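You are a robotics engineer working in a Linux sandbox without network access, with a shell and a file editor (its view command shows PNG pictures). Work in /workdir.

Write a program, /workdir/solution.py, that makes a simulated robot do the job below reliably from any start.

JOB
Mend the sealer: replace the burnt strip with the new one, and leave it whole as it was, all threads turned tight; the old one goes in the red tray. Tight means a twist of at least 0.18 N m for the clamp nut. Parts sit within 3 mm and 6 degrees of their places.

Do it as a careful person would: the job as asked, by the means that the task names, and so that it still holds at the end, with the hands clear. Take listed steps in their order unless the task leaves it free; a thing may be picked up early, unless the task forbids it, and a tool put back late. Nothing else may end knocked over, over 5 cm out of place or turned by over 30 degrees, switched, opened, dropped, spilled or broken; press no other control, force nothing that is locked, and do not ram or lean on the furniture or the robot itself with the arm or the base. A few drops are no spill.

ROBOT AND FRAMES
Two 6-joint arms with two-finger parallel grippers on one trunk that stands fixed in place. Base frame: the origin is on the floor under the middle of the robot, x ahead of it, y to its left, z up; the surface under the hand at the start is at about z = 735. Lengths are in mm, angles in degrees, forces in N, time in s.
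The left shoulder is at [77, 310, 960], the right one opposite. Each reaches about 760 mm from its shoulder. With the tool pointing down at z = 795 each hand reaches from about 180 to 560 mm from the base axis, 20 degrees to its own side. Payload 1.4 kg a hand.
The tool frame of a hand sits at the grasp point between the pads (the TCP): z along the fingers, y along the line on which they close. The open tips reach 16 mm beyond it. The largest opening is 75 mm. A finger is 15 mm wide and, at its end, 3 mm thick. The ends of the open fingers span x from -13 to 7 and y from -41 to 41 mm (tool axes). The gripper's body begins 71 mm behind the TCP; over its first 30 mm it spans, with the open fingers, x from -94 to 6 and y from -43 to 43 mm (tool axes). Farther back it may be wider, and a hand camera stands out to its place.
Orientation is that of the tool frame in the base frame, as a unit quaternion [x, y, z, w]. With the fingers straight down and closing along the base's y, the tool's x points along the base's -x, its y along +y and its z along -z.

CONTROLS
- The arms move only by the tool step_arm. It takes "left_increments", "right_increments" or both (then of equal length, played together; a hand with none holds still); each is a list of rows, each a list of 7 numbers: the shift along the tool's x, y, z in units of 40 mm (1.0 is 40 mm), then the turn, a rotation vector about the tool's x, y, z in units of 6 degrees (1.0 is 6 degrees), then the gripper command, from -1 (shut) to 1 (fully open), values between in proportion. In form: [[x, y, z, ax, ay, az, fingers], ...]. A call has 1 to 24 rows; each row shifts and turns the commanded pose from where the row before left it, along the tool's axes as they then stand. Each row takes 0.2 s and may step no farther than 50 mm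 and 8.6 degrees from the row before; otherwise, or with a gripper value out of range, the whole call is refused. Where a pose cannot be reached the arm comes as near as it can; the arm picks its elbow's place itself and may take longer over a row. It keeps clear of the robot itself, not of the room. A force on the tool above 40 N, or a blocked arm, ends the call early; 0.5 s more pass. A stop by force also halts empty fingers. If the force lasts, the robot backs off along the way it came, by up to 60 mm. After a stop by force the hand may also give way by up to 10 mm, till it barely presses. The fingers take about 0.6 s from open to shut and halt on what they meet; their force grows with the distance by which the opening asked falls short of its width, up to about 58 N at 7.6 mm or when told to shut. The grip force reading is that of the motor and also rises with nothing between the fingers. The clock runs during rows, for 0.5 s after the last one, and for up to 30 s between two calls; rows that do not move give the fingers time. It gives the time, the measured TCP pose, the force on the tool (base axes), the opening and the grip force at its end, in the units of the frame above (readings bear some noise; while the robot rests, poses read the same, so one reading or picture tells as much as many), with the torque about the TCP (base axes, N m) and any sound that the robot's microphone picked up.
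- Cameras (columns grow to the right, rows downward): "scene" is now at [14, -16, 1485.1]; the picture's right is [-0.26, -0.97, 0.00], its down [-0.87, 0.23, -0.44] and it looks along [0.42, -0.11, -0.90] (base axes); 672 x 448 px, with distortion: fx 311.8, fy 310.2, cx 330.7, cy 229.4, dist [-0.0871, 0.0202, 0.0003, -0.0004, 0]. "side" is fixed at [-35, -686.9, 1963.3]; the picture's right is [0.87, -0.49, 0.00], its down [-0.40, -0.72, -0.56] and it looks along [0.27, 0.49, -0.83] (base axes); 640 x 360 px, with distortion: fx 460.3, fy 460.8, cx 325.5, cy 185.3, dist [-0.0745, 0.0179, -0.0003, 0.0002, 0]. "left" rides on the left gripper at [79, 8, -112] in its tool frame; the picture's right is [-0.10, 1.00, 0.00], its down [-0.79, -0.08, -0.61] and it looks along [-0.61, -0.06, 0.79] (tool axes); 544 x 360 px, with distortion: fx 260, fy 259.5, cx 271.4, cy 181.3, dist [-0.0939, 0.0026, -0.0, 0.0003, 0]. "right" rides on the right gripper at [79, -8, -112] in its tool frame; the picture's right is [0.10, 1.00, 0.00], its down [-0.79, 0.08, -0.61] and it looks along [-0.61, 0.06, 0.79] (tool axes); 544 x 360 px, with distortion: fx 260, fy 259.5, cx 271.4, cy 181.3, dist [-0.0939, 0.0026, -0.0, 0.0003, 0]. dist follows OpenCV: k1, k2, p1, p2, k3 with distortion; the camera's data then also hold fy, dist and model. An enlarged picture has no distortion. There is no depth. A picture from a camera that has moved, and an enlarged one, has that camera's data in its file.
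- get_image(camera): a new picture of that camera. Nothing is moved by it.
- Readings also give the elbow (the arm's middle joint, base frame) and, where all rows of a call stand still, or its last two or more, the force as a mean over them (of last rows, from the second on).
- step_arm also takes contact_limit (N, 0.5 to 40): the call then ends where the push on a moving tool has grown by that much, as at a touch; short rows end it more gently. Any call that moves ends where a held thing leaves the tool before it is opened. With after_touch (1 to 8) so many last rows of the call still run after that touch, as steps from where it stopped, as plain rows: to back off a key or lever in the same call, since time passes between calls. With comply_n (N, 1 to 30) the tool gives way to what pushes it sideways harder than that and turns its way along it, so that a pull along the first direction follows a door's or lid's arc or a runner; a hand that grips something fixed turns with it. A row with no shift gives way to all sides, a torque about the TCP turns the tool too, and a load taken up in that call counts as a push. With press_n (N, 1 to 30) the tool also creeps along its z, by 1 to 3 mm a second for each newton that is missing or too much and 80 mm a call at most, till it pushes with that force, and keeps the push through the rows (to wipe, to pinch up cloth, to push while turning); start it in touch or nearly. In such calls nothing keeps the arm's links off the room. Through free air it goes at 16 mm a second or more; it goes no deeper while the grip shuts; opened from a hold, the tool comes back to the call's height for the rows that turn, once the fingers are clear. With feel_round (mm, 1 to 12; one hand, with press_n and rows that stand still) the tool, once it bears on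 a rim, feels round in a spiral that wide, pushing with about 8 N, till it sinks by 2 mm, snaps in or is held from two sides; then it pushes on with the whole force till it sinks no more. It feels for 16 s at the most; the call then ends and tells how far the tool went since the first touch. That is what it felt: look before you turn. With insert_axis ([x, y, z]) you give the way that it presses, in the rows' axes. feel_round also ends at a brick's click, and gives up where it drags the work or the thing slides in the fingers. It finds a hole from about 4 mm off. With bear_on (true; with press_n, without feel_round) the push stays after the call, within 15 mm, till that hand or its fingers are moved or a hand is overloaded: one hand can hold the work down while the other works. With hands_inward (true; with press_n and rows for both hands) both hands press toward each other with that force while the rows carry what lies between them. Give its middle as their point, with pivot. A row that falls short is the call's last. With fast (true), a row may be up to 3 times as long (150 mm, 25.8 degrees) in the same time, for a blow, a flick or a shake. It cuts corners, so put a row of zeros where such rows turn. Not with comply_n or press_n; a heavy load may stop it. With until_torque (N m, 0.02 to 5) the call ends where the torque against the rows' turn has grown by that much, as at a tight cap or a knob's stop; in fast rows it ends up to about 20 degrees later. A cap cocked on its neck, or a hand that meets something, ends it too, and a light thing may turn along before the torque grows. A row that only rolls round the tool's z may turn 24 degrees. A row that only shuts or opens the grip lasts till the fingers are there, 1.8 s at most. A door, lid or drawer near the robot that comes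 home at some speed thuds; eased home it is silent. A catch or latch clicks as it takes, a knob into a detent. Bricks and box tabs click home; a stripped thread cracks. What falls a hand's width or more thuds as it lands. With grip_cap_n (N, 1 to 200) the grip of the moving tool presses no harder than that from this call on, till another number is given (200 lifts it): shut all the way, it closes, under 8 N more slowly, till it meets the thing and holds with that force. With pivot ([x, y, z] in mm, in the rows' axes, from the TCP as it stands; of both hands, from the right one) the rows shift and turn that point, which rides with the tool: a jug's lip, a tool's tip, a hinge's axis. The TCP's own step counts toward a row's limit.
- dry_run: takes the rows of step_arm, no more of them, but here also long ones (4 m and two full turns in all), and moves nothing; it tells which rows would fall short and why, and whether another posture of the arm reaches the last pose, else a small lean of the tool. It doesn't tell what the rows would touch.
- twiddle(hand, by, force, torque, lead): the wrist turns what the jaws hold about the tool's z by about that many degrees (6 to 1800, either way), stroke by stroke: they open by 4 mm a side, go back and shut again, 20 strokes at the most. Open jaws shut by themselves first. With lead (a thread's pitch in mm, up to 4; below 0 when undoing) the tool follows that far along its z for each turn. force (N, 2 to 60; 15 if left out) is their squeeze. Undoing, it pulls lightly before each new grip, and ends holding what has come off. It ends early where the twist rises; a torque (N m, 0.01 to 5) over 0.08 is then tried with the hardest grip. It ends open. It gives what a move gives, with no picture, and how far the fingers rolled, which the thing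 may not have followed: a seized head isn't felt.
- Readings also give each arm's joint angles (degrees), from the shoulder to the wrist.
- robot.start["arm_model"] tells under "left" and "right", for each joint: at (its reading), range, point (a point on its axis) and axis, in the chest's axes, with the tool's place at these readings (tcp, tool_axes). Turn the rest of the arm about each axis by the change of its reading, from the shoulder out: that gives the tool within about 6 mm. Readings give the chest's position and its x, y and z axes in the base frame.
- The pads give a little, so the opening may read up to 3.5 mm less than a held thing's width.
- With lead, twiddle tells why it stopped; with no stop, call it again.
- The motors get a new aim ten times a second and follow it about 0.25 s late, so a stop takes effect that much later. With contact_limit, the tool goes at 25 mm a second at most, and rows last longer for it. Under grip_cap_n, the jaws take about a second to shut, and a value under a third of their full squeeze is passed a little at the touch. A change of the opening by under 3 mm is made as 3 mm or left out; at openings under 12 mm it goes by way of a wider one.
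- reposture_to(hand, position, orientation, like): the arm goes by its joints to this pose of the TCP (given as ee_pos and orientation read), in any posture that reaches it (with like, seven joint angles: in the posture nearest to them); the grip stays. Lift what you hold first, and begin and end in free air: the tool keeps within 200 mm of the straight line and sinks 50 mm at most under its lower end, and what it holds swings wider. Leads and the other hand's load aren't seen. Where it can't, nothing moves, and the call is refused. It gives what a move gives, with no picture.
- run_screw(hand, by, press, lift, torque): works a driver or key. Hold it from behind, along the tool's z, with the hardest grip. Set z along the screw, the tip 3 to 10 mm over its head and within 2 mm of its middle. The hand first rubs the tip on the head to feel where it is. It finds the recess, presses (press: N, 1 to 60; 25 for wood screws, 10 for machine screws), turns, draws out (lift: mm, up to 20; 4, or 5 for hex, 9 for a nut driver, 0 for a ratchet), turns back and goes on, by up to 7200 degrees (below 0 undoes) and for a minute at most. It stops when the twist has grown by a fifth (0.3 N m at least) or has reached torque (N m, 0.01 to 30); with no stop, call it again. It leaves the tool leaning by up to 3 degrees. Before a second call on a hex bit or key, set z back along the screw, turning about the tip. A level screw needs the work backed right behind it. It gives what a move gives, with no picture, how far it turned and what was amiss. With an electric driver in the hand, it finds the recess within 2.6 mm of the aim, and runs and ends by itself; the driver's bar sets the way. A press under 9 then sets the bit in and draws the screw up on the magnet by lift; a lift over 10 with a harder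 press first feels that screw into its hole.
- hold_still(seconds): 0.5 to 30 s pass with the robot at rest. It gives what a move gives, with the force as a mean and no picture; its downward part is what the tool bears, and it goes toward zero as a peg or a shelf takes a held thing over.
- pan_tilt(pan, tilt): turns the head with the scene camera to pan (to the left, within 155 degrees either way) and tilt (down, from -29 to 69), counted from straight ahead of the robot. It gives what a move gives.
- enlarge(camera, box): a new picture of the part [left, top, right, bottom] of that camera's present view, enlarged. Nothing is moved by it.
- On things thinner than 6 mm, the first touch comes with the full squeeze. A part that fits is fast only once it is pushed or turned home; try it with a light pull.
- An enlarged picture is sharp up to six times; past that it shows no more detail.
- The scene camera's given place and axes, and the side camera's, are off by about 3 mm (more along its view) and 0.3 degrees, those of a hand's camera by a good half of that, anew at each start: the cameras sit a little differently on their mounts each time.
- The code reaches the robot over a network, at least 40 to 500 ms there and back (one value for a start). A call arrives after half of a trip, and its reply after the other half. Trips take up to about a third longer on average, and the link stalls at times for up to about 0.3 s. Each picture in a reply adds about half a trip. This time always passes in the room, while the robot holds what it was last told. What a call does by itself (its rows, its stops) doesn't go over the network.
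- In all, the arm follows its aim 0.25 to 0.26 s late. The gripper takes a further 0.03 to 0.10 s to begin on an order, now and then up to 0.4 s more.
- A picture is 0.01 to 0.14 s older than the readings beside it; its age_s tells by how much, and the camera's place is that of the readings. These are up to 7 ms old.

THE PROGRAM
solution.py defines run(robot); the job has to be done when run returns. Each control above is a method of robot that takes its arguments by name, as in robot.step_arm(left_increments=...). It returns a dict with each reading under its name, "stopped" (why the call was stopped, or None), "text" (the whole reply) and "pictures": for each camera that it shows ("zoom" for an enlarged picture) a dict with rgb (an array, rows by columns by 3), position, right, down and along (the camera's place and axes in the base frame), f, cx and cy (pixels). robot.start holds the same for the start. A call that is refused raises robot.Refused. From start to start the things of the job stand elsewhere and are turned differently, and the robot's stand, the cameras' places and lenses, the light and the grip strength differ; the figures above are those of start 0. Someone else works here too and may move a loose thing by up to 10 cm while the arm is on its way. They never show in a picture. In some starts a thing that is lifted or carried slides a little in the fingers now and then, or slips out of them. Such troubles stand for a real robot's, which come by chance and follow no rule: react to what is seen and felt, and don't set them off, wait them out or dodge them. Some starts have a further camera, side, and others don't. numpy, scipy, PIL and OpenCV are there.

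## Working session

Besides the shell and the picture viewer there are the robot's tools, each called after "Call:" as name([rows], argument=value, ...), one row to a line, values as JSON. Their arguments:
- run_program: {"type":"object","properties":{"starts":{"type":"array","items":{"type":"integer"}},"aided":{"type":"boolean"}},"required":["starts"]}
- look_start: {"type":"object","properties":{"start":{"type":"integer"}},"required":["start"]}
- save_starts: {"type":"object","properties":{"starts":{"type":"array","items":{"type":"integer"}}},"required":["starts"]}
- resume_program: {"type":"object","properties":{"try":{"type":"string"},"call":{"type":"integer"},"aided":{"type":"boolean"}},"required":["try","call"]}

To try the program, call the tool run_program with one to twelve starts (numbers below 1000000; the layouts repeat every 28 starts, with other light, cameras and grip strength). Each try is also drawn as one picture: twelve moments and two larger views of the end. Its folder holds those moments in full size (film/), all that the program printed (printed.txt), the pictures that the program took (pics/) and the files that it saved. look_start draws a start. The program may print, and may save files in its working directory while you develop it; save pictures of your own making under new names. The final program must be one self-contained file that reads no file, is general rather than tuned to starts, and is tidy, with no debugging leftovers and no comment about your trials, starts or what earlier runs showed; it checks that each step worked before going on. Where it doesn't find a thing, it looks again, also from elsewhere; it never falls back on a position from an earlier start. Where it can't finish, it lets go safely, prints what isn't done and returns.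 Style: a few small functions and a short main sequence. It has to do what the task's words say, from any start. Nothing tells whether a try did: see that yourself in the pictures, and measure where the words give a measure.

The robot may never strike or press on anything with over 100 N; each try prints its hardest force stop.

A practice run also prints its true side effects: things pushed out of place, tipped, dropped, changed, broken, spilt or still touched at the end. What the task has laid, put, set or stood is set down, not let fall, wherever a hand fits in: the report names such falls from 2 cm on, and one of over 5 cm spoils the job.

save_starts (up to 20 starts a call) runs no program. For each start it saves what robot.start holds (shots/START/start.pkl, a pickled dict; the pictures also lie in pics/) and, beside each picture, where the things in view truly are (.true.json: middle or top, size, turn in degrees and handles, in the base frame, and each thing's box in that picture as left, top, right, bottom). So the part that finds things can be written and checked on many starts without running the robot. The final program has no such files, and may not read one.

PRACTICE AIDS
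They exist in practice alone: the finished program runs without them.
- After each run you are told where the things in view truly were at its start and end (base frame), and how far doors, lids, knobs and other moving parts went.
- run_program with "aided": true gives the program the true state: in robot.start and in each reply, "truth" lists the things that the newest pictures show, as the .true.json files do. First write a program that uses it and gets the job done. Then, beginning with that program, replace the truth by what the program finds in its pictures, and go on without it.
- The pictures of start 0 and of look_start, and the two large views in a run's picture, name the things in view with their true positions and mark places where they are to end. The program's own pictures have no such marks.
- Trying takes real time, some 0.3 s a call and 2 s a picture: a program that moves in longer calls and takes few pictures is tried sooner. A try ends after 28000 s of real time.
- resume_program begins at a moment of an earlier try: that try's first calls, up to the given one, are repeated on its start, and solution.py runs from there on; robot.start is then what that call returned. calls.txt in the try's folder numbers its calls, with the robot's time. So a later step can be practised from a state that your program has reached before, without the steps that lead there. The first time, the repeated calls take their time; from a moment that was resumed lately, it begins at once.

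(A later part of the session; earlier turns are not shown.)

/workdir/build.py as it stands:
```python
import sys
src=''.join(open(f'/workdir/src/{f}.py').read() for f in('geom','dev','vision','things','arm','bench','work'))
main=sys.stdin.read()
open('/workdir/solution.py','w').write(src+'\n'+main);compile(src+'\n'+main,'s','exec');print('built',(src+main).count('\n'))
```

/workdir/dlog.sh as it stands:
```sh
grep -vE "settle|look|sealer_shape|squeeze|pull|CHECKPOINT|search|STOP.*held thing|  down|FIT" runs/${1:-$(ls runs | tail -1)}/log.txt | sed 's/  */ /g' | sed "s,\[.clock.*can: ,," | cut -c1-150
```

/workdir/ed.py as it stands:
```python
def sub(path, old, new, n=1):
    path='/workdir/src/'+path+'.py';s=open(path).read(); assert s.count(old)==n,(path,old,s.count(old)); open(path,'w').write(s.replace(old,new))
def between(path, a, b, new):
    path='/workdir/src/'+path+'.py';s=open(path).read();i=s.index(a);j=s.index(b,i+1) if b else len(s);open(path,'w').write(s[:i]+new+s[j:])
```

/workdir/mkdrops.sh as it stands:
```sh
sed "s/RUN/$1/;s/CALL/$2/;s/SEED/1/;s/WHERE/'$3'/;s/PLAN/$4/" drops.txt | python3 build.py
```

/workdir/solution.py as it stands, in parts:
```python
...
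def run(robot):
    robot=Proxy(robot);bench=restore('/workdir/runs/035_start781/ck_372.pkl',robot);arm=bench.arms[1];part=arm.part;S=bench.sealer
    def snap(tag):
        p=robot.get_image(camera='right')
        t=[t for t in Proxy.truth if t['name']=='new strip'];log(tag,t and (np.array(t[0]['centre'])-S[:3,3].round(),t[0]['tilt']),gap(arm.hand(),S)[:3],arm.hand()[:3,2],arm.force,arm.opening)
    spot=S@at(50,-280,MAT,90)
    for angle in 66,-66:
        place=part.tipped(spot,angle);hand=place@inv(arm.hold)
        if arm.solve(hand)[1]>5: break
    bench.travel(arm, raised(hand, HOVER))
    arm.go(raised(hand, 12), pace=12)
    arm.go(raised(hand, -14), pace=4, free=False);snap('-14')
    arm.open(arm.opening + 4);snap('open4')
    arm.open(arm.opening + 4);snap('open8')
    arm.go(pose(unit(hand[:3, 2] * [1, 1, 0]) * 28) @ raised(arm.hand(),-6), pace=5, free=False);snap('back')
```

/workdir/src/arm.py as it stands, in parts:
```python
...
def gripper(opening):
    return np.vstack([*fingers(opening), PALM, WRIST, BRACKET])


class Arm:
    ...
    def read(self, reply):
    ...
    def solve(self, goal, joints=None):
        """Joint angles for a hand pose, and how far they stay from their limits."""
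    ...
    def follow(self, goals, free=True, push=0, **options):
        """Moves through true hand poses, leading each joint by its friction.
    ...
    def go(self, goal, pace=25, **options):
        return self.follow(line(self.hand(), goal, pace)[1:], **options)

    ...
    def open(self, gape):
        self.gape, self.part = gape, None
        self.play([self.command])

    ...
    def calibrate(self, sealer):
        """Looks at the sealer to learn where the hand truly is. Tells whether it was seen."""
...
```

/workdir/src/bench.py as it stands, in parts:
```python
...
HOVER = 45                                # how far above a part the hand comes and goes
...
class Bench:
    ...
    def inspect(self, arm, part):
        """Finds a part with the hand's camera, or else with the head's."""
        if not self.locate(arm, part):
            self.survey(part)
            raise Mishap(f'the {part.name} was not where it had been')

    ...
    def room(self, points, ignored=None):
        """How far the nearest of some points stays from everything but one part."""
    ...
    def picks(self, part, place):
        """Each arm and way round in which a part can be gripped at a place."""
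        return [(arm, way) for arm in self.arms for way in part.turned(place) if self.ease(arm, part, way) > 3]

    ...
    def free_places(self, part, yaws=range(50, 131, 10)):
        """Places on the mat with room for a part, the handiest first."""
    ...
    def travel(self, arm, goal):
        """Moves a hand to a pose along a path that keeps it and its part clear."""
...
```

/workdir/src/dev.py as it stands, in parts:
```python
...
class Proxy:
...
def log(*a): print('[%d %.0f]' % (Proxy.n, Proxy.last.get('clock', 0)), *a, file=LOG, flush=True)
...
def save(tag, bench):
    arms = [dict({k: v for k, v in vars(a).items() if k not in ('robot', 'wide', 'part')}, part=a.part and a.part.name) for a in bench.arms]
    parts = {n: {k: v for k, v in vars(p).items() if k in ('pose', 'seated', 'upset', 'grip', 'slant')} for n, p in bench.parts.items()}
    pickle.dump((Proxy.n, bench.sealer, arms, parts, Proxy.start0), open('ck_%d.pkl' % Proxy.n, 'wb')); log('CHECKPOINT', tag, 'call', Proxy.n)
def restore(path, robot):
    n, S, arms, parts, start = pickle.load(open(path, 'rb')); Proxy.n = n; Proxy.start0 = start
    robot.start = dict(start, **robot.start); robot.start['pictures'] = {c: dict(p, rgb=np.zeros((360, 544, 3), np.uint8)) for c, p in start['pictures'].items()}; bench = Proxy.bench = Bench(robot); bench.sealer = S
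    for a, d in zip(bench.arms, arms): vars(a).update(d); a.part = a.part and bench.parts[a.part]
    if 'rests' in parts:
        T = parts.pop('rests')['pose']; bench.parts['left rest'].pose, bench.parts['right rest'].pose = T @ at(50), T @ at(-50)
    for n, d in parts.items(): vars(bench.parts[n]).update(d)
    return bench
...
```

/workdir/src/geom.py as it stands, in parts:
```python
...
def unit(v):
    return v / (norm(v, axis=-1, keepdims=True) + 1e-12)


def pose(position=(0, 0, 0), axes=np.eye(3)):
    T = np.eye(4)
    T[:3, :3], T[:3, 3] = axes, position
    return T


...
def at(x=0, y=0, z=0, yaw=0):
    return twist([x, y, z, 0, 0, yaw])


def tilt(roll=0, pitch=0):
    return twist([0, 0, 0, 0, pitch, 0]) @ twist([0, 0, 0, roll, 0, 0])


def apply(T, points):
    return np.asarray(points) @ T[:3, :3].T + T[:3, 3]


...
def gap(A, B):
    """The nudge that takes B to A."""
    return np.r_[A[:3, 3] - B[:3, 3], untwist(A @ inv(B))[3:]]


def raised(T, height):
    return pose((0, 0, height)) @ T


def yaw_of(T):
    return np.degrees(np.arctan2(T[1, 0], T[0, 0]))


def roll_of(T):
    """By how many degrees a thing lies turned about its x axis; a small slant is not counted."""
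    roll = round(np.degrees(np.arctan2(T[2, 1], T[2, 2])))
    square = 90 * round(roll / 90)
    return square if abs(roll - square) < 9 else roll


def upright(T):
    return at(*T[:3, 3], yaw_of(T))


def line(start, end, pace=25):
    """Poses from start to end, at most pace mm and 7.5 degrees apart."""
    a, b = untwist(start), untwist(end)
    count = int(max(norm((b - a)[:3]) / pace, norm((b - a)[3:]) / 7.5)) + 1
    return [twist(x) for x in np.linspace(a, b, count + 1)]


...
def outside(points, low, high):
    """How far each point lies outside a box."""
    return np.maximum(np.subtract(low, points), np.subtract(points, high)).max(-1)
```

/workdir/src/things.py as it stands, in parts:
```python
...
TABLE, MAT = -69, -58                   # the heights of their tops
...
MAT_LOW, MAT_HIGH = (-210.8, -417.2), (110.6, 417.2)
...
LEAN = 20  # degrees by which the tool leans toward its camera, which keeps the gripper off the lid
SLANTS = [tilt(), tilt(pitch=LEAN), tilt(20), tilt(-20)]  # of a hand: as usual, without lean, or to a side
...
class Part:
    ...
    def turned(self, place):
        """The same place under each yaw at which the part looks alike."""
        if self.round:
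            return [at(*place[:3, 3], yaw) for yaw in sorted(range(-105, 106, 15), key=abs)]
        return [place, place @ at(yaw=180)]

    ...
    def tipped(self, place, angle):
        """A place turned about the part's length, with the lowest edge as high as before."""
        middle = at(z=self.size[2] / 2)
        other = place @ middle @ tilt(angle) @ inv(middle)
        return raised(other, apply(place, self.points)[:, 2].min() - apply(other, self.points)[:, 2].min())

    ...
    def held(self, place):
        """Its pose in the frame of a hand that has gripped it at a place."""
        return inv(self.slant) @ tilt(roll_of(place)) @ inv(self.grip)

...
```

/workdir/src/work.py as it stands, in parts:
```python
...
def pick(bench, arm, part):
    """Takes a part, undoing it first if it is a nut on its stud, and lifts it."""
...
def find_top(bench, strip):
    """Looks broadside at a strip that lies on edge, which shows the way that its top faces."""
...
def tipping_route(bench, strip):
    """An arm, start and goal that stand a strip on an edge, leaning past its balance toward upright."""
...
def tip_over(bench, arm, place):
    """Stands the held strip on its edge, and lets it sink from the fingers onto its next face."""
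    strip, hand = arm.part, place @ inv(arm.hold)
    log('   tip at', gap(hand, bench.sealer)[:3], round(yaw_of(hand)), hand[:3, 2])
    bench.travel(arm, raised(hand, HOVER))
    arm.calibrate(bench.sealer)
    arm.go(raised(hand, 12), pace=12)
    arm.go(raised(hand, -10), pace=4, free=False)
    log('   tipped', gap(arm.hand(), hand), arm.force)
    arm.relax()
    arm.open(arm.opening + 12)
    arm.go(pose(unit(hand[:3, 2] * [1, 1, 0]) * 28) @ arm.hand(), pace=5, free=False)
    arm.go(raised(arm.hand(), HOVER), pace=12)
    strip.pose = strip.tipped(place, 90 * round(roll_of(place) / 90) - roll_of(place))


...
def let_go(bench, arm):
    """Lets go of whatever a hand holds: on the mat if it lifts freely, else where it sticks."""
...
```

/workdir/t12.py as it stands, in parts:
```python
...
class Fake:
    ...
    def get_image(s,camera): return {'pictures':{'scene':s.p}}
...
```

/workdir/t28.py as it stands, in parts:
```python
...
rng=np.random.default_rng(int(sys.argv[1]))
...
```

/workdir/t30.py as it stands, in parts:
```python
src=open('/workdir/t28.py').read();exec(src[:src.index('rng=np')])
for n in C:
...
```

```bash
cd /workdir && grep -vE "settle|look|FIT|squeeze|pull" runs/036_start781/log.txt | sed 's/  */ /g' | cut -c1-200
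```

```text
[376 627] -14 (array([ 55., -280., -43.]), 70) [ 50.42 -309.7 -53.32] [-0.86 0.37 0.35] [-2.2 -0.1 2.9] 12.9
[378 629] open4 (array([ 65., -280., -49.]), 0) [ 52.48 -310. -50.94] [-0.86 0.37 0.34] [-2.2 -0.2 2.9] 17.0
[380 631] open8 (array([ 65., -280., -49.]), 0) [ 52.49 -309.5 -52.31] [-0.87 0.37 0.34] [-2. 1.2 2.8] 20.9
[382 633] back (array([ 65., -280., -49.]), 0) [ 33.31 -302.04 -49.68] [-0.87 0.38 0.32] [ 3.8 -1.7 4.1] 21.1
```

```bash
cd /workdir && sed -i 's/spot=S@at(50,-280,MAT,90)/spot=S@at(60,-325,MAT,90)/' tmp/m.txt && python3 build.py < tmp/m.txt
```

```text
built 1420
```

Call:
resume_program(try="035_start781", call=372, aided=true)

```text
start 781: the program ran to its end; ended at 633 s after 10 calls; force stops 0; side effects: sealer board is still touched; picture: runs/037_start781/film.png
truly, at the start (base frame, mm): new strip middle [360.0, -320.0, 759.0], turned -90.0 degrees; strip cover middle [495.0, -50.0, 811.0], turned -90.0 degrees; clamp collar middle [495.0, 70.0, 813.0], turned -90.0 degrees; clamp collar middle [495.0, -170.0, 813.0], turned -90.0 degrees; clamp nut middle [495.0, 70.0, 826.0], turned -90.0 degrees; clamp nut middle [495.0, -170.0, 826.0], turned -90.0 degrees; red tray top [465.0, 280.0, 750.0], turned -90.0 degrees; scrap tray middle [465.0, 280.0, 759.0], turned -90.0 degrees; green work board middle [445.0, -50.0, 744.0], turned -90.0 degrees; bag sealer middle [512.0, -50.0, 810.0], turned -90.0 degrees
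truly, at the end (base frame, mm): new strip middle [572.0, -374.0, 751.0], turned -90.0 degrees; strip cover middle [375.0, 9.0, 753.0], turned -90.0 degrees; clamp collar middle [435.0, 152.0, 751.0], turned -1.0 degrees; clamp collar middle [436.0, -247.0, 751.0], turned 180.0 degrees; clamp nut middle [494.0, 151.0, 753.0], turned -1.0 degrees; clamp nut middle [496.0, -251.0, 753.0], turned -15.0 degrees; burnt strip middle [465.0, 280.0, 755.0], turned 0.0 degrees; red tray top [465.0, 280.0, 750.0], turned -90.0 degrees; bag sealer middle [512.0, -50.0, 810.0], turned -90.0 degrees; green work board middle [445.0, -50.0, 744.0], turned -90.0 degrees; scrap tray middle [465.0, 280.0, 759.0], turned -90.0 degrees; sealer leaflet middle [720.0, -50.0, 868.0], turned -90.0 degrees
```

```bash
cd /workdir && grep -vE "settle|look|FIT|squeeze|pull" runs/037_start781/log.txt | sed 's/  */ /g' | cut -c1-200
```

```text
[376 627] -14 (array([ 65., -325., -43.]), 70) [ 60.58 -355.11 -53.56] [-0.86 0.37 0.35] [-4.1 0.5 7.2] 12.9
[378 629] open4 (array([ 75., -325., -49.]), 0) [ 61.5 -354.27 -51.88] [-0.87 0.36 0.34] [-2.2 0.1 4.2] 17.0
[380 630] open8 (array([ 75., -325., -49.]), 0) [ 62.4 -354.7 -52.5] [-0.86 0.37 0.34] [-1.5 0.5 4.8] 21.1
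[382 632] back (array([ 75., -325., -49.]), 0) [ 41. -346.69 -49.06] [-0.87 0.37 0.32] [ 1.5 -1.7 1.3] 21.1
```

```bash
cd /workdir && cat ld.py; cat t28.py | head -60
```

```text
import os,sys,time
os.environ['OMP_NUM_THREADS']='1'
os.chdir('/workdir/tmp')
for _f in('geom','dev','vision','things','arm','bench','work'):
    if os.path.exists(f'../src/{_f}.py'): exec(compile(open(f'../src/{_f}.py').read(),f'../src/{_f}.py','exec'))
REC=None;DRAW=True
def log(*a): print(*a)
def sheet(ims,cols=3,w=600,out='a.png'):
    h=max(int(i.shape[0]*w/i.shape[1]) for i in ims);ims=[cv2.resize(i,(w,h),interpolation=cv2.INTER_AREA) for i in ims];ims+=[ims[0]*0]*(-len(ims)%cols)
    cv2.imwrite(out,np.vstack([np.hstack(ims[i:i+cols]) for i in range(0,len(ims),cols)]))
def records(run):
    out=[];f=open(f'../runs/{run}/fits.pkl','rb')
    try:
        while 1: out.append(pickle.load(f))
    except Exception: return out
def view_of(r):
    v=View(dict(r['picture'],rgb=cv2.imdecode(r['jpg'],1)),r['camera']);v.free=cv2.imdecode(r['free'],0).astype(np.float32);return v
def show(r):
    im=drawn(cv2.imdecode(r['jpg'],1),cv2.imdecode(r['free'],0),*r['dots']);cv2.putText(im,'%d %s %d/%d %.2f'%(r['n'],r['shape'][:-6],*r['score']),(8,36),0,1.2,(0,255,255) if r['good'] else (255,0,255),2);return im
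exec(open('/workdir/ld.py').read())
def log(*a): pass
class Fake:
    def __init__(s,n): s.start=pickle.load(open(f'../shots/{n}/start.pkl','rb'))
C={0:(445,-50),1:(395,50),2:(495,-50),3:(445,0),4:(445,-150),6:(495,-100),7:(395,-150),8:(495,0)}
def pick(b,arm,p): ST['arm']=arm
def set_down(b,arm,place):
    p=ST['p'];r=roll_of(place);p.pose=p.tipped(place,(0 if abs(r)<54 else 180 if abs(r)>126 else 90*np.sign(r))-r);ST['log'].append('relay')
def tip_over(b,arm,place): set_down(b,arm,place);ST['log'][-1]='tip'
def fasten(b,arm,place): ST['log'].append('SEAT')
def discard(b,arm,place): ST['log'].append('TRAY')
def save(*a): pass
def find_top(bench,strip):
    post = lambda place, side: strip.hand(place, HOVER + 15, 25) @ at(0, 100 * side)
    merit = lambda arm, *way: min(bench.room(apply(post(*way), gripper(arm.gape))), arm.solve(post(*way))[1])
    m=max(merit(*c) for c in itertools.product(bench.arms, strip.turned(strip.pose), (-1, 1)))
    if m<10: ST['log'].append('top%d'%m)
rng=np.random.default_rng(int(sys.argv[1]))
for n in map(int,sys.argv[3:]):
    b=Proxy.bench=Bench(Fake(n));b.sealer=S=at(*C[n],804)
    for a in b.arms:a.gape=30
    for p in b.parts.values():
        if p.seat is not None:p.pose=S@p.seat
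    b.parts['new strip'].pose=S@at(-135,-270,-50,90);b.parts['left rest'].pose=S@at(-135,-220,-58,90);b.parts['right rest'].pose=S@at(-135,-320,-58,90);b.parts['tray'].pose=S@at(-30,330,-58)
    for name,where in STEPS[:5]:
        part=b.parts[name];part.pose=b.plan(part,None)[2]
    for k in range(int(sys.argv[2])):
        new=k%3>0;p=b.parts['new strip' if new else 'burnt strip'];p.upset=True
        b.parts['burnt strip'].pose=S@at(-30,330,-54);b.parts['new strip'].pose=S@at(-135,-270,-50,90)
        while 1:
            f=rng.uniform();xy=f*np.array((-135,-270) if new else (-30,330))+rng.normal(0,(30,25));yaw=90+rng.normal(0,20)-(0 if new else 90*f*rng.choice([-1,1]));roll=rng.choice([0,90,-90,180])
            top=outside(xy,BODY[0][:2],BODY[1][:2])<0
            p.pose=p.tipped(S@at(*xy,0 if top else MAT,yaw),roll)
            if b.room(apply(raised(p.pose,1),p.points),p)>0: break
        ST=dict(p=p,log=[]);t=time.time()
        try:
            for i in range(8):
                if advance(b,p,'seat' if new else 'tray'):break
                ST['log'][-1]+='(%d,%d,%d,r%d)'%(*gap(p.pose,S)[:2],yaw_of(p.pose),roll_of(p.pose))
            else: ST['log'].append('LOOP')
        except Failed as e: ST['log'].append('FAILED '+str(e)[:22])
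        print(n,'new' if new else 'old','top' if top else 'mat',xy.round(),round(yaw),roll,'%.0fs'%(time.time()-t),*ST['log'],flush=True)
```

```bash
cd /workdir && sed -n '1,/part=b.parts\[name\]/p' t28.py > t29.py && cat >> t29.py <<'EOF'
    p=b.parts['new strip'];p.pose=None;arm=b.arms[1]
    for slant in 0,1:
        hold=inv(SLANTS[slant])@inv(at(-70,0,4.5));out=[]
        for x in range(-60,81,35):
            for yaw in 60,75,90,105,120:
                for ang in 68,-68:
                    spot=S@at(x,-417,MAT,yaw)@at(52)
                    hand=p.tipped(spot,ang)@inv(hold)
                    m=min(arm.solve(raised(hand,z))[1] for z in (0,HOVER));r=b.room(apply(hand,gripper(20)),p)
                    p.grip=p.grips[0];p.slant=SLANTS[0]
                    if m>8 and r>8: out.append((x,yaw,ang,int(m),int(r),len(b.picks(p,spot))))
        print(n,slant,len(out),sorted(out,key=lambda o:-o[3])[:6])
EOF
python3 t29.py 0 0 0 1 2 3 4 6 7 8
```

```text
0 0 2 [(80, 75, -68, 14, 31, 1), (45, 75, -68, 8, 19, 1)]
0 1 3 [(80, 60, -68, 13, 37, 1), (80, 90, -68, 12, 29, 1), (80, 75, -68, 9, 40, 1)]
1 0 0 []
1 1 0 []
2 0 7 [(80, 75, -68, 22, 31, 0), (45, 75, -68, 16, 19, 1), (80, 60, -68, 16, 31, 0), (10, 75, -68, 11, 17, 2), (80, 90, -68, 11, 59, 1), (45, 60, -68, 9, 26, 1)]
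2 1 9 [(80, 60, -68, 24, 37, 0), (80, 75, -68, 19, 40, 0), (80, 90, -68, 19, 29, 1), (45, 60, -68, 16, 21, 1), (45, 90, -68, 15, 21, 1), (45, 75, -68, 12, 21, 1)]
3 0 2 [(80, 90, -68, 13, 59, 2), (45, 90, -68, 11, 44, 2)]
3 1 3 [(80, 60, -68, 14, 37, 1), (80, 105, -68, 10, 48, 1), (45, 105, -68, 9, 42, 1)]
4 0 5 [(80, 60, -68, 19, 31, 0), (45, 60, -68, 14, 26, 1), (80, 75, -68, 14, 31, 0), (45, 75, -68, 11, 19, 1), (10, 60, -68, 10, 9, 2)]
4 1 7 [(80, 75, -68, 19, 40, 0), (80, 60, -68, 18, 37, 0), (45, 75, -68, 13, 21, 1), (45, 60, -68, 12, 21, 1), (80, 90, -68, 11, 29, 1), (10, 75, -68, 8, 11, 2)]
6 0 8 [(80, 60, -68, 21, 31, 0), (80, 75, -68, 20, 31, 0), (45, 75, -68, 18, 19, 0), (10, 75, -68, 16, 17, 2), (45, 60, -68, 15, 26, 0), (-25, 75, -68, 14, 14, 2)]
6 1 10 [(80, 60, -68, 25, 37, 0), (80, 75, -68, 22, 40, 0), (45, 60, -68, 18, 21, 0), (45, 75, -68, 16, 21, 0), (80, 90, -68, 16, 29, 1), (45, 90, -68, 15, 21, 1)]
7 0 3 [(80, 60, -68, 12, 31, 1), (80, 75, -68, 10, 31, 1), (45, 60, -68, 8, 13, 1)]
7 1 2 [(80, 75, -68, 11, 40, 1), (80, 60, -68, 9, 37, 1)]
8 0 7 [(80, 75, -68, 16, 31, 0), (80, 90, -68, 15, 59, 1), (45, 90, -68, 14, 49, 2), (80, 60, -68, 13, 31, 1), (10, 90, -68, 12, 41, 2), (45, 75, -68, 10, 19, 1)]
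8 1 10 [(80, 60, -68, 24, 37, 1), (45, 60, -68, 17, 21, 1), (80, 75, -68, 17, 40, 0), (80, 90, -68, 17, 29, 1), (80, 105, -68, 12, 48, 1), (45, 105, -68, 11, 42, 1)]
```

```bash
cd /workdir && sed -i 's/for angle in 66,-66/for angle in 59,-59/; s/raised(hand, -14)/raised(hand, -10)/; s/arm.opening + 4);snap(.open8.)/arm.opening + 4);snap("open8")/' tmp/m.txt && python3 build.py < tmp/m.txt
```

```text
built 1420
```

Call:
resume_program(try="035_start781", call=372, aided=true)

```text
start 781: the program ran to its end; ended at 633 s after 10 calls; force stops 0; side effects: sealer board is still touched; picture: runs/038_start781/film.png
truly, at the start (base frame, mm): new strip middle [360.0, -320.0, 759.0], turned -90.0 degrees; strip cover middle [495.0, -50.0, 811.0], turned -90.0 degrees; clamp collar middle [495.0, 70.0, 813.0], turned -90.0 degrees; clamp collar middle [495.0, -170.0, 813.0], turned -90.0 degrees; clamp nut middle [495.0, 70.0, 826.0], turned -90.0 degrees; clamp nut middle [495.0, -170.0, 826.0], turned -90.0 degrees; red tray top [465.0, 280.0, 750.0], turned -90.0 degrees; scrap tray middle [465.0, 280.0, 759.0], turned -90.0 degrees; green work board middle [445.0, -50.0, 744.0], turned -90.0 degrees; bag sealer middle [512.0, -50.0, 810.0], turned -90.0 degrees
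truly, at the end (base frame, mm): new strip middle [570.0, -376.0, 751.0], turned -90.0 degrees; strip cover middle [375.0, 9.0, 753.0], turned -90.0 degrees; clamp collar middle [435.0, 152.0, 751.0], turned -1.0 degrees; clamp collar middle [436.0, -247.0, 751.0], turned 180.0 degrees; clamp nut middle [494.0, 151.0, 753.0], turned -1.0 degrees; clamp nut middle [496.0, -251.0, 753.0], turned -15.0 degrees; burnt strip middle [465.0, 280.0, 755.0], turned 0.0 degrees; red tray top [465.0, 280.0, 750.0], turned -90.0 degrees; bag sealer middle [512.0, -50.0, 810.0], turned -90.0 degrees; green work board middle [445.0, -50.0, 744.0], turned -90.0 degrees; scrap tray middle [465.0, 280.0, 759.0], turned -90.0 degrees; sealer leaflet middle [720.0, -50.0, 868.0], turned -90.0 degrees
```

```bash
cd /workdir && grep -vE "settle|look|FIT|squeeze|pull" runs/038_start781/log.txt | sed 's/  */ /g' | cut -c1-200
```

```text
[376 627] -14 (array([ 65., -326., -44.]), 61) [ 59.38 -356.19 -53.3 ] [-0.8 0.37 0.47] [-1.4 0.5 3.5] 12.9
[378 628] open4 (array([ 73., -327., -49.]), 0) [ 60.84 -356.34 -50.97] [-0.81 0.37 0.45] [-1.7 -0.2 2.7] 17.0
[380 630] open8 (array([ 73., -327., -49.]), 0) [ 61.47 -356.22 -50.88] [-0.81 0.37 0.45] [-1.3 0.4 2.3] 21.1
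[382 632] back (array([ 73., -327., -49.]), 0) [ 38.31 -345.05 -52.18] [-0.82 0.37 0.44] [ 0.6 -0.8 2.2] 21.1
```

```bash
cd /workdir && sed -i 's/raised(hand, -10), pace=4, free=False)/raised(hand, -3), pace=4, free=False);snap("-3");arm.follow([raised(hand,-3)]*2,free=False,push=10);snap("push10");arm.follow([raised(hand,-3)]*2,free=False,push=20)/' tmp/m.txt && python3 build.py < tmp/m.txt
```

```text
built 1420
```

Call:
resume_program(try="035_start781", call=372, aided=true)

```text
start 781: the program ran to its end; ended at 635 s after 14 calls; force stops 0; side effects: sealer board is still touched; picture: runs/039_start781/film.png
truly, at the start (base frame, mm): new strip middle [360.0, -320.0, 759.0], turned -90.0 degrees; strip cover middle [495.0, -50.0, 811.0], turned -90.0 degrees; clamp collar middle [495.0, 70.0, 813.0], turned -90.0 degrees; clamp collar middle [495.0, -170.0, 813.0], turned -90.0 degrees; clamp nut middle [495.0, 70.0, 826.0], turned -90.0 degrees; clamp nut middle [495.0, -170.0, 826.0], turned -90.0 degrees; red tray top [465.0, 280.0, 750.0], turned -90.0 degrees; scrap tray middle [465.0, 280.0, 759.0], turned -90.0 degrees; green work board middle [445.0, -50.0, 744.0], turned -90.0 degrees; bag sealer middle [512.0, -50.0, 810.0], turned -90.0 degrees
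truly, at the end (base frame, mm): new strip middle [566.0, -375.0, 751.0], turned -91.0 degrees; strip cover middle [375.0, 9.0, 753.0], turned -90.0 degrees; clamp collar middle [435.0, 152.0, 751.0], turned -1.0 degrees; clamp collar middle [436.0, -247.0, 751.0], turned 180.0 degrees; clamp nut middle [494.0, 151.0, 753.0], turned -1.0 degrees; clamp nut middle [496.0, -251.0, 753.0], turned -15.0 degrees; burnt strip middle [465.0, 280.0, 755.0], turned 0.0 degrees; red tray top [465.0, 280.0, 750.0], turned -90.0 degrees; bag sealer middle [512.0, -50.0, 810.0], turned -90.0 degrees; green work board middle [445.0, -50.0, 744.0], turned -90.0 degrees; scrap tray middle [465.0, 280.0, 759.0], turned -90.0 degrees; sealer leaflet middle [720.0, -50.0, 868.0], turned -90.0 degrees
```

```bash
cd /workdir && grep -vE "settle|look|FIT|squeeze|pull" runs/039_start781/log.txt | sed 's/  */ /g' | cut -c1-200
```

```text
[376 626] -3 (array([ 63., -327., -43.]), 61) [ 56.59 -356.08 -50.94] [-0.79 0.37 0.48] [-1.9 0.4 3.1] 12.9
[378 628] push10 (array([ 62., -326., -44.]), 61) [ 56.63 -355.99 -53.11] [-0.79 0.37 0.48] [ 1.7 -0.3 0.7] 12.9
[380 629] -14 (array([ 60., -326., -45.]), 61) [ 54.51 -355.13 -54.6 ] [-0.79 0.37 0.49] [-1.6 0. 1.9] 12.9
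[382 631] open4 (array([ 69., -326., -49.]), 0) [ 54.87 -354.89 -54.69] [-0.79 0.37 0.48] [0. 0.3 3.1] 16.8
[384 632] open8 (array([ 69., -326., -49.]), 0) [ 55.98 -354.79 -52.72] [-0.8 0.37 0.48] [0.9 0.3 3.1] 20.7
[386 634] back (array([ 69., -326., -49.]), 0) [ 34.73 -343.27 -52.3 ] [-0.81 0.37 0.45] [ 0.7 -0.9 0.6] 20.9
```

```bash
cd /workdir && cat > tmp/e.py <<'EOF'
exec(open('/workdir/ed.py').read())
between('work','def tipping_route','def turn_up','''def tipping_route(bench, strip):
    """An arm, start and goal that stand a strip on an edge, leaning past its balance toward upright.

    An overturned one must lean so far that the lower finger needs room beyond the end of the mat."""
    if roll_of(strip.pose) % 180:
        strip.grip, strip.slant = strip.grips[0], tilt(pitch=LEAN)
        spots = (place for spot in bench.free_places(strip, range(0, 180, 30)) for place in strip.turned(spot))
    else:
        strip.grip, strip.slant = at(-70, 0, 5), tilt()
        spots = (bench.sealer @ at(x, -MAT_HIGH[1], MAT, yaw) @ at(48)
                 for x in range(90, -40, -15) for yaw in (90, 75, 60, 105))
    for spot, (arm, start) in itertools.product(spots, bench.picks(strip, strip.pose)):
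        for angle in {90: [42], -90: [-42]}.get(roll_of(start), [114, -114]):
            hand = strip.tipped(spot, angle) @ inv(strip.held(start))
            if (abs(yaw_of(spot) - yaw_of(start)) < 150 and bench.room(apply(hand, gripper(20)), strip) > 12 and
                    min(arm.solve(raised(hand, z))[1] for z in (0, HOVER)) > 10 and
                    bench.picks(strip, spot @ at(40 * (abs(angle) > 90)))):
                return arm, start, strip.tipped(spot, angle)
    return None


def tip_over(bench, arm, place):
    """Stands the held strip on its edge, and lets it sink from the fingers onto its next face."""
    strip, hand = arm.part, place @ inv(arm.hold)
    log('   tip at', gap(hand, bench.sealer)[:3], round(yaw_of(hand)), hand[:3, 2])
    bench.travel(arm, raised(hand, HOVER))
    arm.calibrate(bench.sealer)
    arm.go(raised(hand, 12), pace=12)
    arm.follow(line(arm.hand(), raised(hand, -3), 4)[1:], free=False, push=10)
    log('   tipped', gap(arm.hand(), hand), arm.force)
    arm.open(arm.opening + 14)
    arm.go(pose(unit(hand[:3, 2] * [1, 1, 0]) * 28) @ arm.hand(), pace=5, free=False)
    arm.go(raised(arm.hand(), HOVER), pace=12)
    strip.pose = strip.tipped(place, 90 * round(roll_of(place) / 90) - roll_of(place))


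''')
EOF
python3 tmp/e.py
cat > tmp/m.txt <<'EOF'
def run(robot):
    robot=Proxy(robot);bench=restore('/workdir/runs/029_start781/ck_350.pkl',robot);arm=bench.arms[1];part=arm.part;S=bench.sealer
    def snap(tag):
        p=robot.get_image(camera='right')
        t=[t for t in Proxy.truth if t['name']=='new strip'];log(tag,t and (np.array(t[0]['centre'])-S[:3,3].round(),t[0]['tilt']),gap(arm.hand(),S)[:3],arm.hand()[:3,2],arm.force,arm.opening)
    let_go(bench,arm);part.upset=True;bench.inspect(arm,part)
    part.pose=part.tipped(part.pose,180)
    arm,start,place=tipping_route(bench,part);part.pose=part.tipped(start,180);place=part.tipped(place,180)
    pick(bench,arm,part);save('p',bench)
    tip_over(bench,arm,place);snap('end');save('q',bench)
    find_top(bench,part)
EOF
python3 build.py < tmp/m.txt
```

```text
built 1421
```

Call:
resume_program(try="029_start781", call=350, aided=true)

```text
start 781: the program ran to its end; ended at 647 s after 37 calls; force stops 0; side effects: none; picture: runs/040_start781/film.png
truly, at the start (base frame, mm): new strip middle [360.0, -320.0, 759.0], turned -90.0 degrees; strip cover middle [495.0, -50.0, 811.0], turned -90.0 degrees; clamp collar middle [495.0, 70.0, 813.0], turned -90.0 degrees; clamp collar middle [495.0, -170.0, 813.0], turned -90.0 degrees; clamp nut middle [495.0, 70.0, 826.0], turned -90.0 degrees; clamp nut middle [495.0, -170.0, 826.0], turned -90.0 degrees; red tray top [465.0, 280.0, 750.0], turned -90.0 degrees; scrap tray middle [465.0, 280.0, 759.0], turned -90.0 degrees; green work board middle [445.0, -50.0, 744.0], turned -90.0 degrees; bag sealer middle [512.0, -50.0, 810.0], turned -90.0 degrees
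truly, at the end (base frame, mm): new strip middle [578.0, -425.0, 753.0], turned -119.0 degrees; strip cover middle [375.0, 9.0, 753.0], turned -90.0 degrees; clamp collar middle [435.0, 152.0, 751.0], turned -1.0 degrees; clamp collar middle [436.0, -247.0, 751.0], turned 180.0 degrees; clamp nut middle [494.0, 151.0, 753.0], turned -1.0 degrees; clamp nut middle [496.0, -251.0, 753.0], turned -15.0 degrees; burnt strip middle [465.0, 280.0, 755.0], turned 0.0 degrees; red tray top [465.0, 280.0, 750.0], turned -90.0 degrees; scrap tray middle [465.0, 280.0, 759.0], turned -90.0 degrees; bag sealer middle [512.0, -50.0, 810.0], turned -90.0 degrees; sealer leaflet middle [720.0, -50.0, 868.0], turned -90.0 degrees; green work board middle [445.0, -50.0, 744.0], turned -90.0 degrees
```

```bash
cd /workdir && grep -vE "settle|look|FIT|squeeze|pull" runs/040_start781/log.txt | sed 's/  */ /g' | cut -c1-200
```

```text
[360 600] found new strip [ 50.63 -282.69 -58.85] 90 0 0 False ERR [ 0.18 -0.63 -0.85] yaw -0.2 TRUE [ 51. -282. -58.] yaw -90.0 tilt 0
[364 609] found new strip [ 50.1 -282.48 -58.59] 90 0 0 False ERR [-0.39 -0.4 -0.59] yaw -0.1 TRUE [ 51. -282. -58.] yaw -90.0 tilt 0
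[368 617] found new strip [ 49.77 -281.95 -58.83] 90 0 0 False ERR [-0.66 0.11 -0.83] yaw -0.4 TRUE [ 51. -282. -58.] yaw -90.0 tilt 0
[376 630] hold [ 0.48 0.59 -1.05 0.38 0.01 -0.2 ] ERR [-0.66 -0.46 -2.26] yaw 0.3 TRUE [ 49. -281. -20.] yaw -91.0 tilt 0
[376 630] CHECKPOINT p call 376
[376 630] tip at [ 47.34 -436.39 -48.61] 60 [-0.79 0.46 0.4 ]
[380 638] tipped [-2.22 0.53 -8.22 0.54 0.98 -0.33] [-1.3 0.4 2.9]
[384 642] end (array([ 81., -376., -47.]), 90) [ 26.78 -423.11 0.28] [-0.81 0.46 0.37] [ 1.5 -1.1 -4.7] 27.0
[384 642] CHECKPOINT q call 384
[384 642] top right -10 37
[387 646] found new strip [ 78.73 -373.63 -53.46] 61 90 0 False ERR [ 0.8 -0.88 -2.48] yaw 0.4 TRUE [ 83. -375. -56.] yaw -119.0 tilt 90
```

```bash
cd /workdir && python3 - <<'EOF'
s=open('drops.txt').read()
a=s.index('    def tipto');b=s.index('    def drop(')
s=s[:a]+'''    def wrong():
        part.pose=part.tipped(part.pose,180);arm,start,place=tipping_route(bench,part);part.pose=part.tipped(start,180)
        pick(bench,arm,part);tip_over(bench,arm,part.tipped(place,180));log('DROPPED tip',roll_of(part.pose))
'''+s[b:]
a=s.index("            let_go(bench,arm);arm=repick");b=s.index("            part.pose=None")
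s=s[:a]+'''            let_go(bench,arm);bench.inspect(arm,part);wrong()
            if roll: find_top(bench,part);wrong()
'''+s[b:]
open('drops.txt','w').write(s)
EOF
bash mkdrops.sh 029_start102 351 seat "[('tip',1),(.8,0),(.72,0),(.95,0),(.3,0)]"
```

```text
built 1442
```

Call:
resume_program(try="029_start102", call=351, aided=true)

```text
start 102: the program ran to its end; ended at 660 s after 10 calls; force stops 0; side effects: none; picture: runs/041_start102/film.png
truly, at the start (base frame, mm): new strip middle [260.0, -420.0, 759.0], turned -90.0 degrees; strip cover middle [395.0, -150.0, 811.0], turned -90.0 degrees; clamp collar middle [395.0, -30.0, 813.0], turned -90.0 degrees; clamp collar middle [395.0, -270.0, 813.0], turned -90.0 degrees; clamp nut middle [395.0, -30.0, 826.0], turned -90.0 degrees; clamp nut middle [395.0, -270.0, 826.0], turned -90.0 degrees; red tray top [365.0, 180.0, 750.0], turned -90.0 degrees; bag sealer middle [412.0, -150.0, 810.0], turned -90.0 degrees; green work board middle [345.0, -150.0, 744.0], turned -90.0 degrees; scrap tray middle [365.0, 180.0, 759.0], turned -90.0 degrees; sealer leaflet middle [620.0, -150.0, 868.0], turned -90.0 degrees
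truly, at the end (base frame, mm): new strip middle [445.0, -451.0, 751.0], turned -91.0 degrees; strip cover middle [273.0, -93.0, 753.0], turned -90.0 degrees; clamp collar middle [334.0, 48.0, 751.0], turned 1.0 degrees; clamp collar middle [335.0, -350.0, 751.0], turned 1.0 degrees; clamp nut middle [395.0, 51.0, 753.0], turned -65.0 degrees; clamp nut middle [397.0, -351.0, 753.0], turned -5.0 degrees; burnt strip middle [366.0, 181.0, 755.0], turned 0.0 degrees; red tray top [365.0, 180.0, 750.0], turned -90.0 degrees; bag sealer middle [412.0, -150.0, 810.0], turned -90.0 degrees; green work board middle [345.0, -150.0, 744.0], turned -90.0 degrees; sealer leaflet middle [620.0, -150.0, 868.0], turned -90.0 degrees; scrap tray middle [365.0, 180.0, 759.0], turned -90.0 degrees
```

```bash
cd /workdir && bash dlog.sh 041_start102
```

```text
[361 658] found new strip [ 49.94 -301.27 -57.73] -91 0 1 False ERR [-0.1 -0.23 0.27] yaw 0.1 TRUE [ 50. -301. -58.] yaw -91.0 tilt 0
[361 658] CRASH y", line 1421, in drop
 let_go(bench,arm);bench.inspect(arm,part);wrong()
 ~~~~~^^
 File "solution.py", line 1416, in wrong
 part.pose=part.tipped(part.pose,180);arm,start,place=tipping_route(bench,part);part.pose=part.tipped(start,180)
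 ^^^^^^^^^^^^^^^
TypeError: cannot unpack non-iterable NoneType object
```

```bash
cd /workdir && ls runs | tail -3 && sed -n '/^def tipping_route/,/^def lower/p' src/work.py
```

```text
039_start781
040_start781
041_start102
def tipping_route(bench, strip):
    """An arm, start and goal that stand a strip on an edge, leaning past its balance toward upright.

    An overturned one must lean so far that the lower finger needs room beyond the end of the mat."""
    if roll_of(strip.pose) % 180:
        strip.grip, strip.slant = strip.grips[0], tilt(pitch=LEAN)
        spots = (place for spot in bench.free_places(strip, range(0, 180, 30)) for place in strip.turned(spot))
    else:
        strip.grip, strip.slant = at(-70, 0, 5), tilt()
        spots = (bench.sealer @ at(x, -MAT_HIGH[1], MAT, yaw) @ at(48)
                 for x in range(90, -40, -15) for yaw in (90, 75, 60, 105))
    for spot, (arm, start) in itertools.product(spots, bench.picks(strip, strip.pose)):
        for angle in {90: [42], -90: [-42]}.get(roll_of(start), [114, -114]):
            hand = strip.tipped(spot, angle) @ inv(strip.held(start))
            if (abs(yaw_of(spot) - yaw_of(start)) < 150 and bench.room(apply(hand, gripper(20)), strip) > 12 and
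                    min(arm.solve(raised(hand, z))[1] for z in (0, HOVER)) > 10 and
                    bench.picks(strip, spot @ at(40 * (abs(angle) > 90)))):
                return arm, start, strip.tipped(spot, angle)
    return None


def tip_over(bench, arm, place):
    """Stands the held strip on its edge, and lets it sink from the fingers onto its next face."""
    strip, hand = arm.part, place @ inv(arm.hold)
    log('   tip at', gap(hand, bench.sealer)[:3], round(yaw_of(hand)), hand[:3, 2])
    bench.travel(arm, raised(hand, HOVER))
    arm.calibrate(bench.sealer)
    arm.go(raised(hand, 12), pace=12)
    arm.follow(line(arm.hand(), raised(hand, -3), 4)[1:], free=False, push=10)
    log('   tipped', gap(arm.hand(), hand), arm.force)
    arm.open(arm.opening + 14)
    arm.go(pose(unit(hand[:3, 2] * [1, 1, 0]) * 28) @ arm.hand(), pace=5, free=False)
    arm.go(raised(arm.hand(), HOVER), pace=12)
    strip.pose = strip.tipped(place, 90 * round(roll_of(place) / 90) - roll_of(place))


def turn_up(bench, strip):
    """Turns a strip that is not upright by one face, or first lays it flat where a hand can do that."""
    route = None if roll_of(strip.pose) % 90 else tipping_route(bench, strip)
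    if route and roll_of(strip.pose) % 180:
        find_top(bench, strip)
        route = tipping_route(bench, strip)
    arm, strip.pose, place = route or bench.plan(strip, None)[:3]
    log('TURN', arm.side, gap(strip.pose, bench.sealer)[:2], round(yaw_of(strip.pose)), roll_of(strip.pose), bool(route), strip.grip[0, 3], untwist(strip.slant)[3:5])
    pick(bench, arm, strip)
    (tip_over if route else set_down)(bench, arm, place)


def lower(arm, place, height, **options):
```

```bash
cd /workdir && export OMP_NUM_THREADS=1 && sed -n '1,/part=b.parts\[name\]/p' t28.py > t29.py && cat >> t29.py <<'EOF'
    p=b.parts['new strip'];p.pose=None;b.parts['burnt strip'].pose=S@at(-30,330,-54)
    hold=inv(at(-70,0,5));out=[]
    for arm in b.arms[1:]:
        for x in range(90,-61,-15):
            for yaw in 30,45,60,75,90,105,120,135:
                for ang in 64,-64:
                    spot=S@at(x,-417,MAT,yaw)@at(48)
                    hand=p.tipped(spot,ang)@inv(hold)
                    m=min(arm.solve(raised(hand,z))[1] for z in (0,HOVER))
                    if m<5: continue
                    r=b.room(apply(hand,gripper(20)),p)
                    p.grip=p.grips[0];p.slant=SLANTS[0]
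                    inside=outside(apply(inv(S)@spot,[[0,0,0],[90,0,0]])[:,:2],MAT_LOW,MAT_HIGH)
                    if r>5: out.append((x,yaw,ang,int(m),int(r),len(b.picks(p,spot)),int(inside[1]),int(b.room(apply(raised(spot,1),p.points),p))))
    print(n,len(out),sorted(out,key=lambda o:-o[3])[:7])
EOF
python3 t29.py 0 0 0 1 2 3 4 6 7 8
```

```text
0 23 [(90, 30, -64, 25, 40, 1, 98, 118), (75, 30, -64, 22, 40, 1, 83, 118), (90, 75, -64, 20, 42, 1, 15, 56), (75, 75, -64, 20, 42, 1, 0, 56), (60, 30, -64, 19, 28, 1, 68, 118), (60, 75, -64, 19, 33, 1, -14, 56), (45, 75, -64, 18, 23, 1, -29, 56)]
1 11 [(90, 30, -64, 24, 40, 1, 98, 118), (75, 30, -64, 21, 40, 1, 83, 118), (60, 30, -64, 18, 28, 1, 68, 118), (45, 30, -64, 15, 28, 1, 53, 118), (90, 90, -64, 14, 43, 2, -20, 53), (75, 90, -64, 13, 28, 2, -35, 53), (30, 30, -64, 12, 23, 1, 38, 105)]
2 39 [(90, 30, -64, 35, 40, 0, 98, 118), (75, 30, -64, 32, 40, 1, 83, 118), (60, 30, -64, 29, 28, 1, 68, 118), (90, 45, -64, 26, 40, 0, 76, 90), (45, 30, -64, 26, 28, 1, 53, 118), (90, 60, -64, 25, 40, 0, 48, 68), (75, 45, -64, 24, 30, 1, 61, 90)]
3 25 [(90, 30, -64, 27, 40, 1, 98, 118), (75, 30, -64, 24, 40, 1, 83, 118), (60, 30, -64, 21, 28, 1, 68, 118), (45, 30, -64, 18, 28, 1, 53, 118), (90, 75, -64, 17, 42, 1, 15, 56), (90, 45, -64, 16, 40, 1, 76, 90), (30, 30, -64, 15, 23, 1, 38, 105)]
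4 30 [(90, 30, -64, 27, 40, 0, 98, 118), (90, 60, -64, 25, 40, 0, 48, 68), (90, 45, -64, 24, 40, 0, 76, 90), (75, 30, -64, 24, 40, 1, 83, 118), (75, 60, -64, 24, 35, 0, 33, 68), (60, 60, -64, 23, 35, 1, 18, 68), (45, 60, -64, 23, 34, 1, 3, 68)]
6 38 [(90, 30, -64, 35, 40, 0, 98, 118), (75, 30, -64, 32, 40, 0, 83, 118), (90, 60, -64, 30, 40, 0, 48, 68), (90, 45, -64, 29, 40, 0, 76, 90), (60, 30, -64, 29, 28, 1, 68, 118), (75, 60, -64, 27, 35, 0, 33, 68), (75, 45, -64, 26, 30, 0, 61, 90)]
7 17 [(90, 60, -64, 22, 40, 1, 48, 68), (75, 60, -64, 20, 35, 1, 33, 68), (60, 60, -64, 19, 30, 1, 18, 68), (90, 30, -64, 17, 40, 1, 98, 118), (45, 60, -64, 17, 19, 1, 3, 68), (30, 60, -64, 16, 5, 2, -11, 68), (90, 45, -64, 15, 40, 1, 76, 90)]
8 39 [(90, 30, -64, 37, 40, 1, 98, 118), (75, 30, -64, 34, 40, 1, 83, 118), (60, 30, -64, 31, 28, 1, 68, 118), (45, 30, -64, 28, 28, 1, 53, 118), (90, 45, -64, 26, 40, 1, 76, 90), (90, 75, -64, 26, 42, 0, 15, 56), (30, 30, -64, 25, 23, 1, 38, 105)]
```

```bash
cd /workdir && export OMP_NUM_THREADS=1 && cat > tmp/e.py <<'EOF'
exec(open('/workdir/ed.py').read())
sub('work','range(90, -40, -15) for yaw in (90, 75, 60, 105)','range(80, -40, -15) for yaw in (90, 75, 60, 105)')
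sub('work','''            if (abs(yaw_of(spot) - yaw_of(start)) < 150 and bench.room(apply(hand, gripper(20)), strip) > 12 and
                    min(arm.solve(raised(hand, z))[1] for z in (0, HOVER)) > 10 and
                    bench.picks(strip, spot @ at(40 * (abs(angle) > 90)))):''','''            if (bench.room(apply(hand, gripper(20)), strip) > 12 and
                    min(arm.solve(raised(hand, z))[1] for z in (0, HOVER)) > 10 and
                    bench.picks(strip, spot @ at(40 * (abs(angle) > 90)))):''')
s=open('/workdir/t28.py').read()
a=s.index('def find_top');b=s.index('rng=')
s=s[:a]+'''def find_top(bench,strip):
    posts = [upright(strip.pose) @ at(yaw=yaw) @ at(-10, 0, z) for yaw in (70, 110, -70, -110) for z in (60, 90)]
    merit = lambda arm, post: min(bench.room(apply(post, gripper(arm.gape))), arm.solve(post)[1])
    m=max(merit(*c) for c in itertools.product(bench.arms, posts))
    if m<=10: ST['log'].append('top%d'%m)
'''+s[b:]
s=s.replace("roll=rng.choice([0,90,-90,180])","roll=rng.choice([0,90,-90,180] if not os.environ.get('R') else [180])").replace("new=k%3>0;","new=k%3>0 or bool(os.environ.get('R'));")
open('/workdir/t28.py','w').write(s)
EOF
python3 tmp/e.py; (R=1 timeout 500 python3 t28.py 1 3 0 1 2 3 > tmp/a.txt &  R=1 timeout 500 python3 t28.py 2 3 4 6 7 8 > tmp/b.txt; wait); cat tmp/a.txt tmp/b.txt | cut -c1-170
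```

```text
0 new top [-29. -98.] 102 180 3s tip(87,-369,75,r90) tip(50,-280,-90,r0) SEAT
0 new mat [ -49. -101.] 102 180 5s relay(-170,-80,-90,r180) tip(87,-369,75,r90) tip(50,-280,-90,r0) SEAT
0 new top [-27. -56.] 85 180 3s tip(87,-369,75,r90) tip(50,-280,-90,r0) SEAT
1 new mat [-110. -170.] 110 180 11s relay(-170,-80,-90,r180) relay(50,-280,90,r180) relay(50,-280,90,r180) relay(50,-280,90,r180) relay(50,-280,90,r180) relay(50,-280,90,
1 new mat [-186. -264.] 82 180 3s relay(40,-280,80,r180) relay(50,-280,90,r180) relay(50,-280,90,r180) relay(50,-280,90,r180) relay(50,-280,90,r180) relay(50,-280,90,r180
1 new top [-15.  10.] 68 180 4s relay(50,-280,90,r180) relay(50,-280,90,r180) relay(50,-280,90,r180) relay(50,-280,90,r180) relay(50,-280,90,r180) relay(50,-280,90,r180) 
2 new top [  7. -26.] 68 180 4s tip(84,-373,59,r90) relay(45,-280,90,r90) tip(50,-280,-90,r0) SEAT
2 new mat [-169. -251.] 81 180 4s tip(84,-373,59,r90) relay(45,-280,90,r90) tip(50,-280,-90,r0) SEAT
2 new top [ -27. -107.] 66 180 4s tip(84,-373,59,r90) relay(45,-280,90,r90) tip(50,-280,-90,r0) SEAT
3 new top [ 12. -33.] 90 180 3s relay(50,-280,90,r180) tip(75,-369,90,r90) tip(50,-280,-90,r0) SEAT
3 new top [-29. -64.] 95 180 3s relay(50,-280,90,r180) tip(75,-369,90,r90) tip(50,-280,-90,r0) SEAT
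3 new top [-9. 25.] 45 180 2s tip(75,-369,90,r90) tip(50,-280,-90,r0) SEAT
4 new mat [-54. -50.] 84 180 4s relay(30,-300,70,r180) tip(69,-373,59,r90) tip(50,-280,-90,r0) relay(40,-280,-100,r0) SEAT
4 new mat [ -82. -105.] 88 180 4s relay(40,-280,80,r180) tip(69,-373,59,r90) tip(50,-280,-90,r0) relay(40,-280,-100,r0) SEAT
4 new top [-19. -34.] 57 180 3s tip(69,-373,59,r90) tip(50,-280,-90,r0) relay(40,-280,-100,r0) SEAT
6 new mat [-60.  -8.] 93 180 6s relay(-170,-80,-90,r180) tip(54,-373,59,r90) tip(50,-280,-90,r0) SEAT
6 new mat [ -85. -240.] 110 180 3s tip(54,-373,59,r90) tip(50,-280,-90,r0) SEAT
6 new top [-29. -51.] 88 180 3s tip(54,-373,59,r90) tip(50,-280,-90,r0) SEAT
7 new mat [ -82. -130.] 90 180 3s relay(50,-280,-90,r180) tip(99,-373,59,r90) tip(50,-280,-90,r0) relay(40,-280,-100,r0) SEAT
7 new top [ 22. -52.] 98 180 4s relay(20,-320,-110,r180) tip(99,-373,59,r90) tip(50,-280,-90,r0) relay(40,-280,-100,r0) SEAT
7 new mat [-61. -58.] 88 180 29s relay(30,-300,70,r180) tip(99,-373,59,r90) tip(50,-280,-90,r0) relay(40,-280,-100,r0) SEAT
8 new mat [ -44. -103.] 94 180 0s FAILED there is no getting at
8 new mat [-181. -221.] 87 180 4s tip(99,-373,59,r90) relay(45,-280,90,r90) tip(50,-280,-90,r0) SEAT
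8 new mat [ -81. -245.] 91 180 4s tip(99,-373,59,r90) relay(45,-280,90,r90) tip(50,-280,-90,r0) SEAT
```

```bash
cd /workdir && export OMP_NUM_THREADS=1 && cat > tmp/e.py <<'EOF'
exec(open('/workdir/ed.py').read())
sub('work','for z in (0, HOVER)) > 10 and','for z in (0, HOVER)) > 8 and')
sub('work','[114, -114]','[115, -115]')
EOF
python3 tmp/e.py; R=1 timeout 500 python3 t28.py 1 3 1 | cut -c1-170; bash mkdrops.sh 029_start102 351 seat "[('tip',1),(.8,0),(.72,0),(.95,0),(.3,0)]"
```

```text
1 new top [-29. -98.] 102 180 3s tip(75,-369,90,r90) tip(50,-280,-90,r0) SEAT
1 new mat [ -49. -101.] 102 180 8s FAILED there is no getting at
1 new top [-27. -56.] 85 180 3s tip(75,-369,90,r90) tip(50,-280,-90,r0) SEAT
built 1442
```

Call:
resume_program(try="029_start102", call=351, aided=true)

```text
start 102: the program ran to its end; ended at 697 s after 28 calls; force stops 0; side effects: sealer body is still touched; picture: runs/042_start102/film.png
truly, at the start (base frame, mm): new strip middle [260.0, -420.0, 759.0], turned -90.0 degrees; strip cover middle [395.0, -150.0, 811.0], turned -90.0 degrees; clamp collar middle [395.0, -30.0, 813.0], turned -90.0 degrees; clamp collar middle [395.0, -270.0, 813.0], turned -90.0 degrees; clamp nut middle [395.0, -30.0, 826.0], turned -90.0 degrees; clamp nut middle [395.0, -270.0, 826.0], turned -90.0 degrees; red tray top [365.0, 180.0, 750.0], turned -90.0 degrees; bag sealer middle [412.0, -150.0, 810.0], turned -90.0 degrees; green work board middle [345.0, -150.0, 744.0], turned -90.0 degrees; scrap tray middle [365.0, 180.0, 759.0], turned -90.0 degrees; sealer leaflet middle [620.0, -150.0, 868.0], turned -90.0 degrees
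truly, at the end (base frame, mm): new strip middle [445.0, -450.0, 751.0], turned -91.0 degrees; strip cover middle [273.0, -93.0, 753.0], turned -90.0 degrees; clamp collar middle [334.0, 48.0, 751.0], turned 1.0 degrees; clamp collar middle [335.0, -350.0, 751.0], turned 1.0 degrees; clamp nut middle [395.0, 51.0, 753.0], turned -65.0 degrees; clamp nut middle [397.0, -351.0, 753.0], turned -5.0 degrees; burnt strip middle [366.0, 181.0, 755.0], turned 0.0 degrees; red tray top [365.0, 180.0, 750.0], turned -90.0 degrees; bag sealer middle [412.0, -150.0, 810.0], turned -90.0 degrees; green work board middle [345.0, -150.0, 744.0], turned -90.0 degrees; sealer leaflet middle [620.0, -150.0, 868.0], turned -90.0 degrees; scrap tray middle [365.0, 180.0, 759.0], turned -90.0 degrees
```

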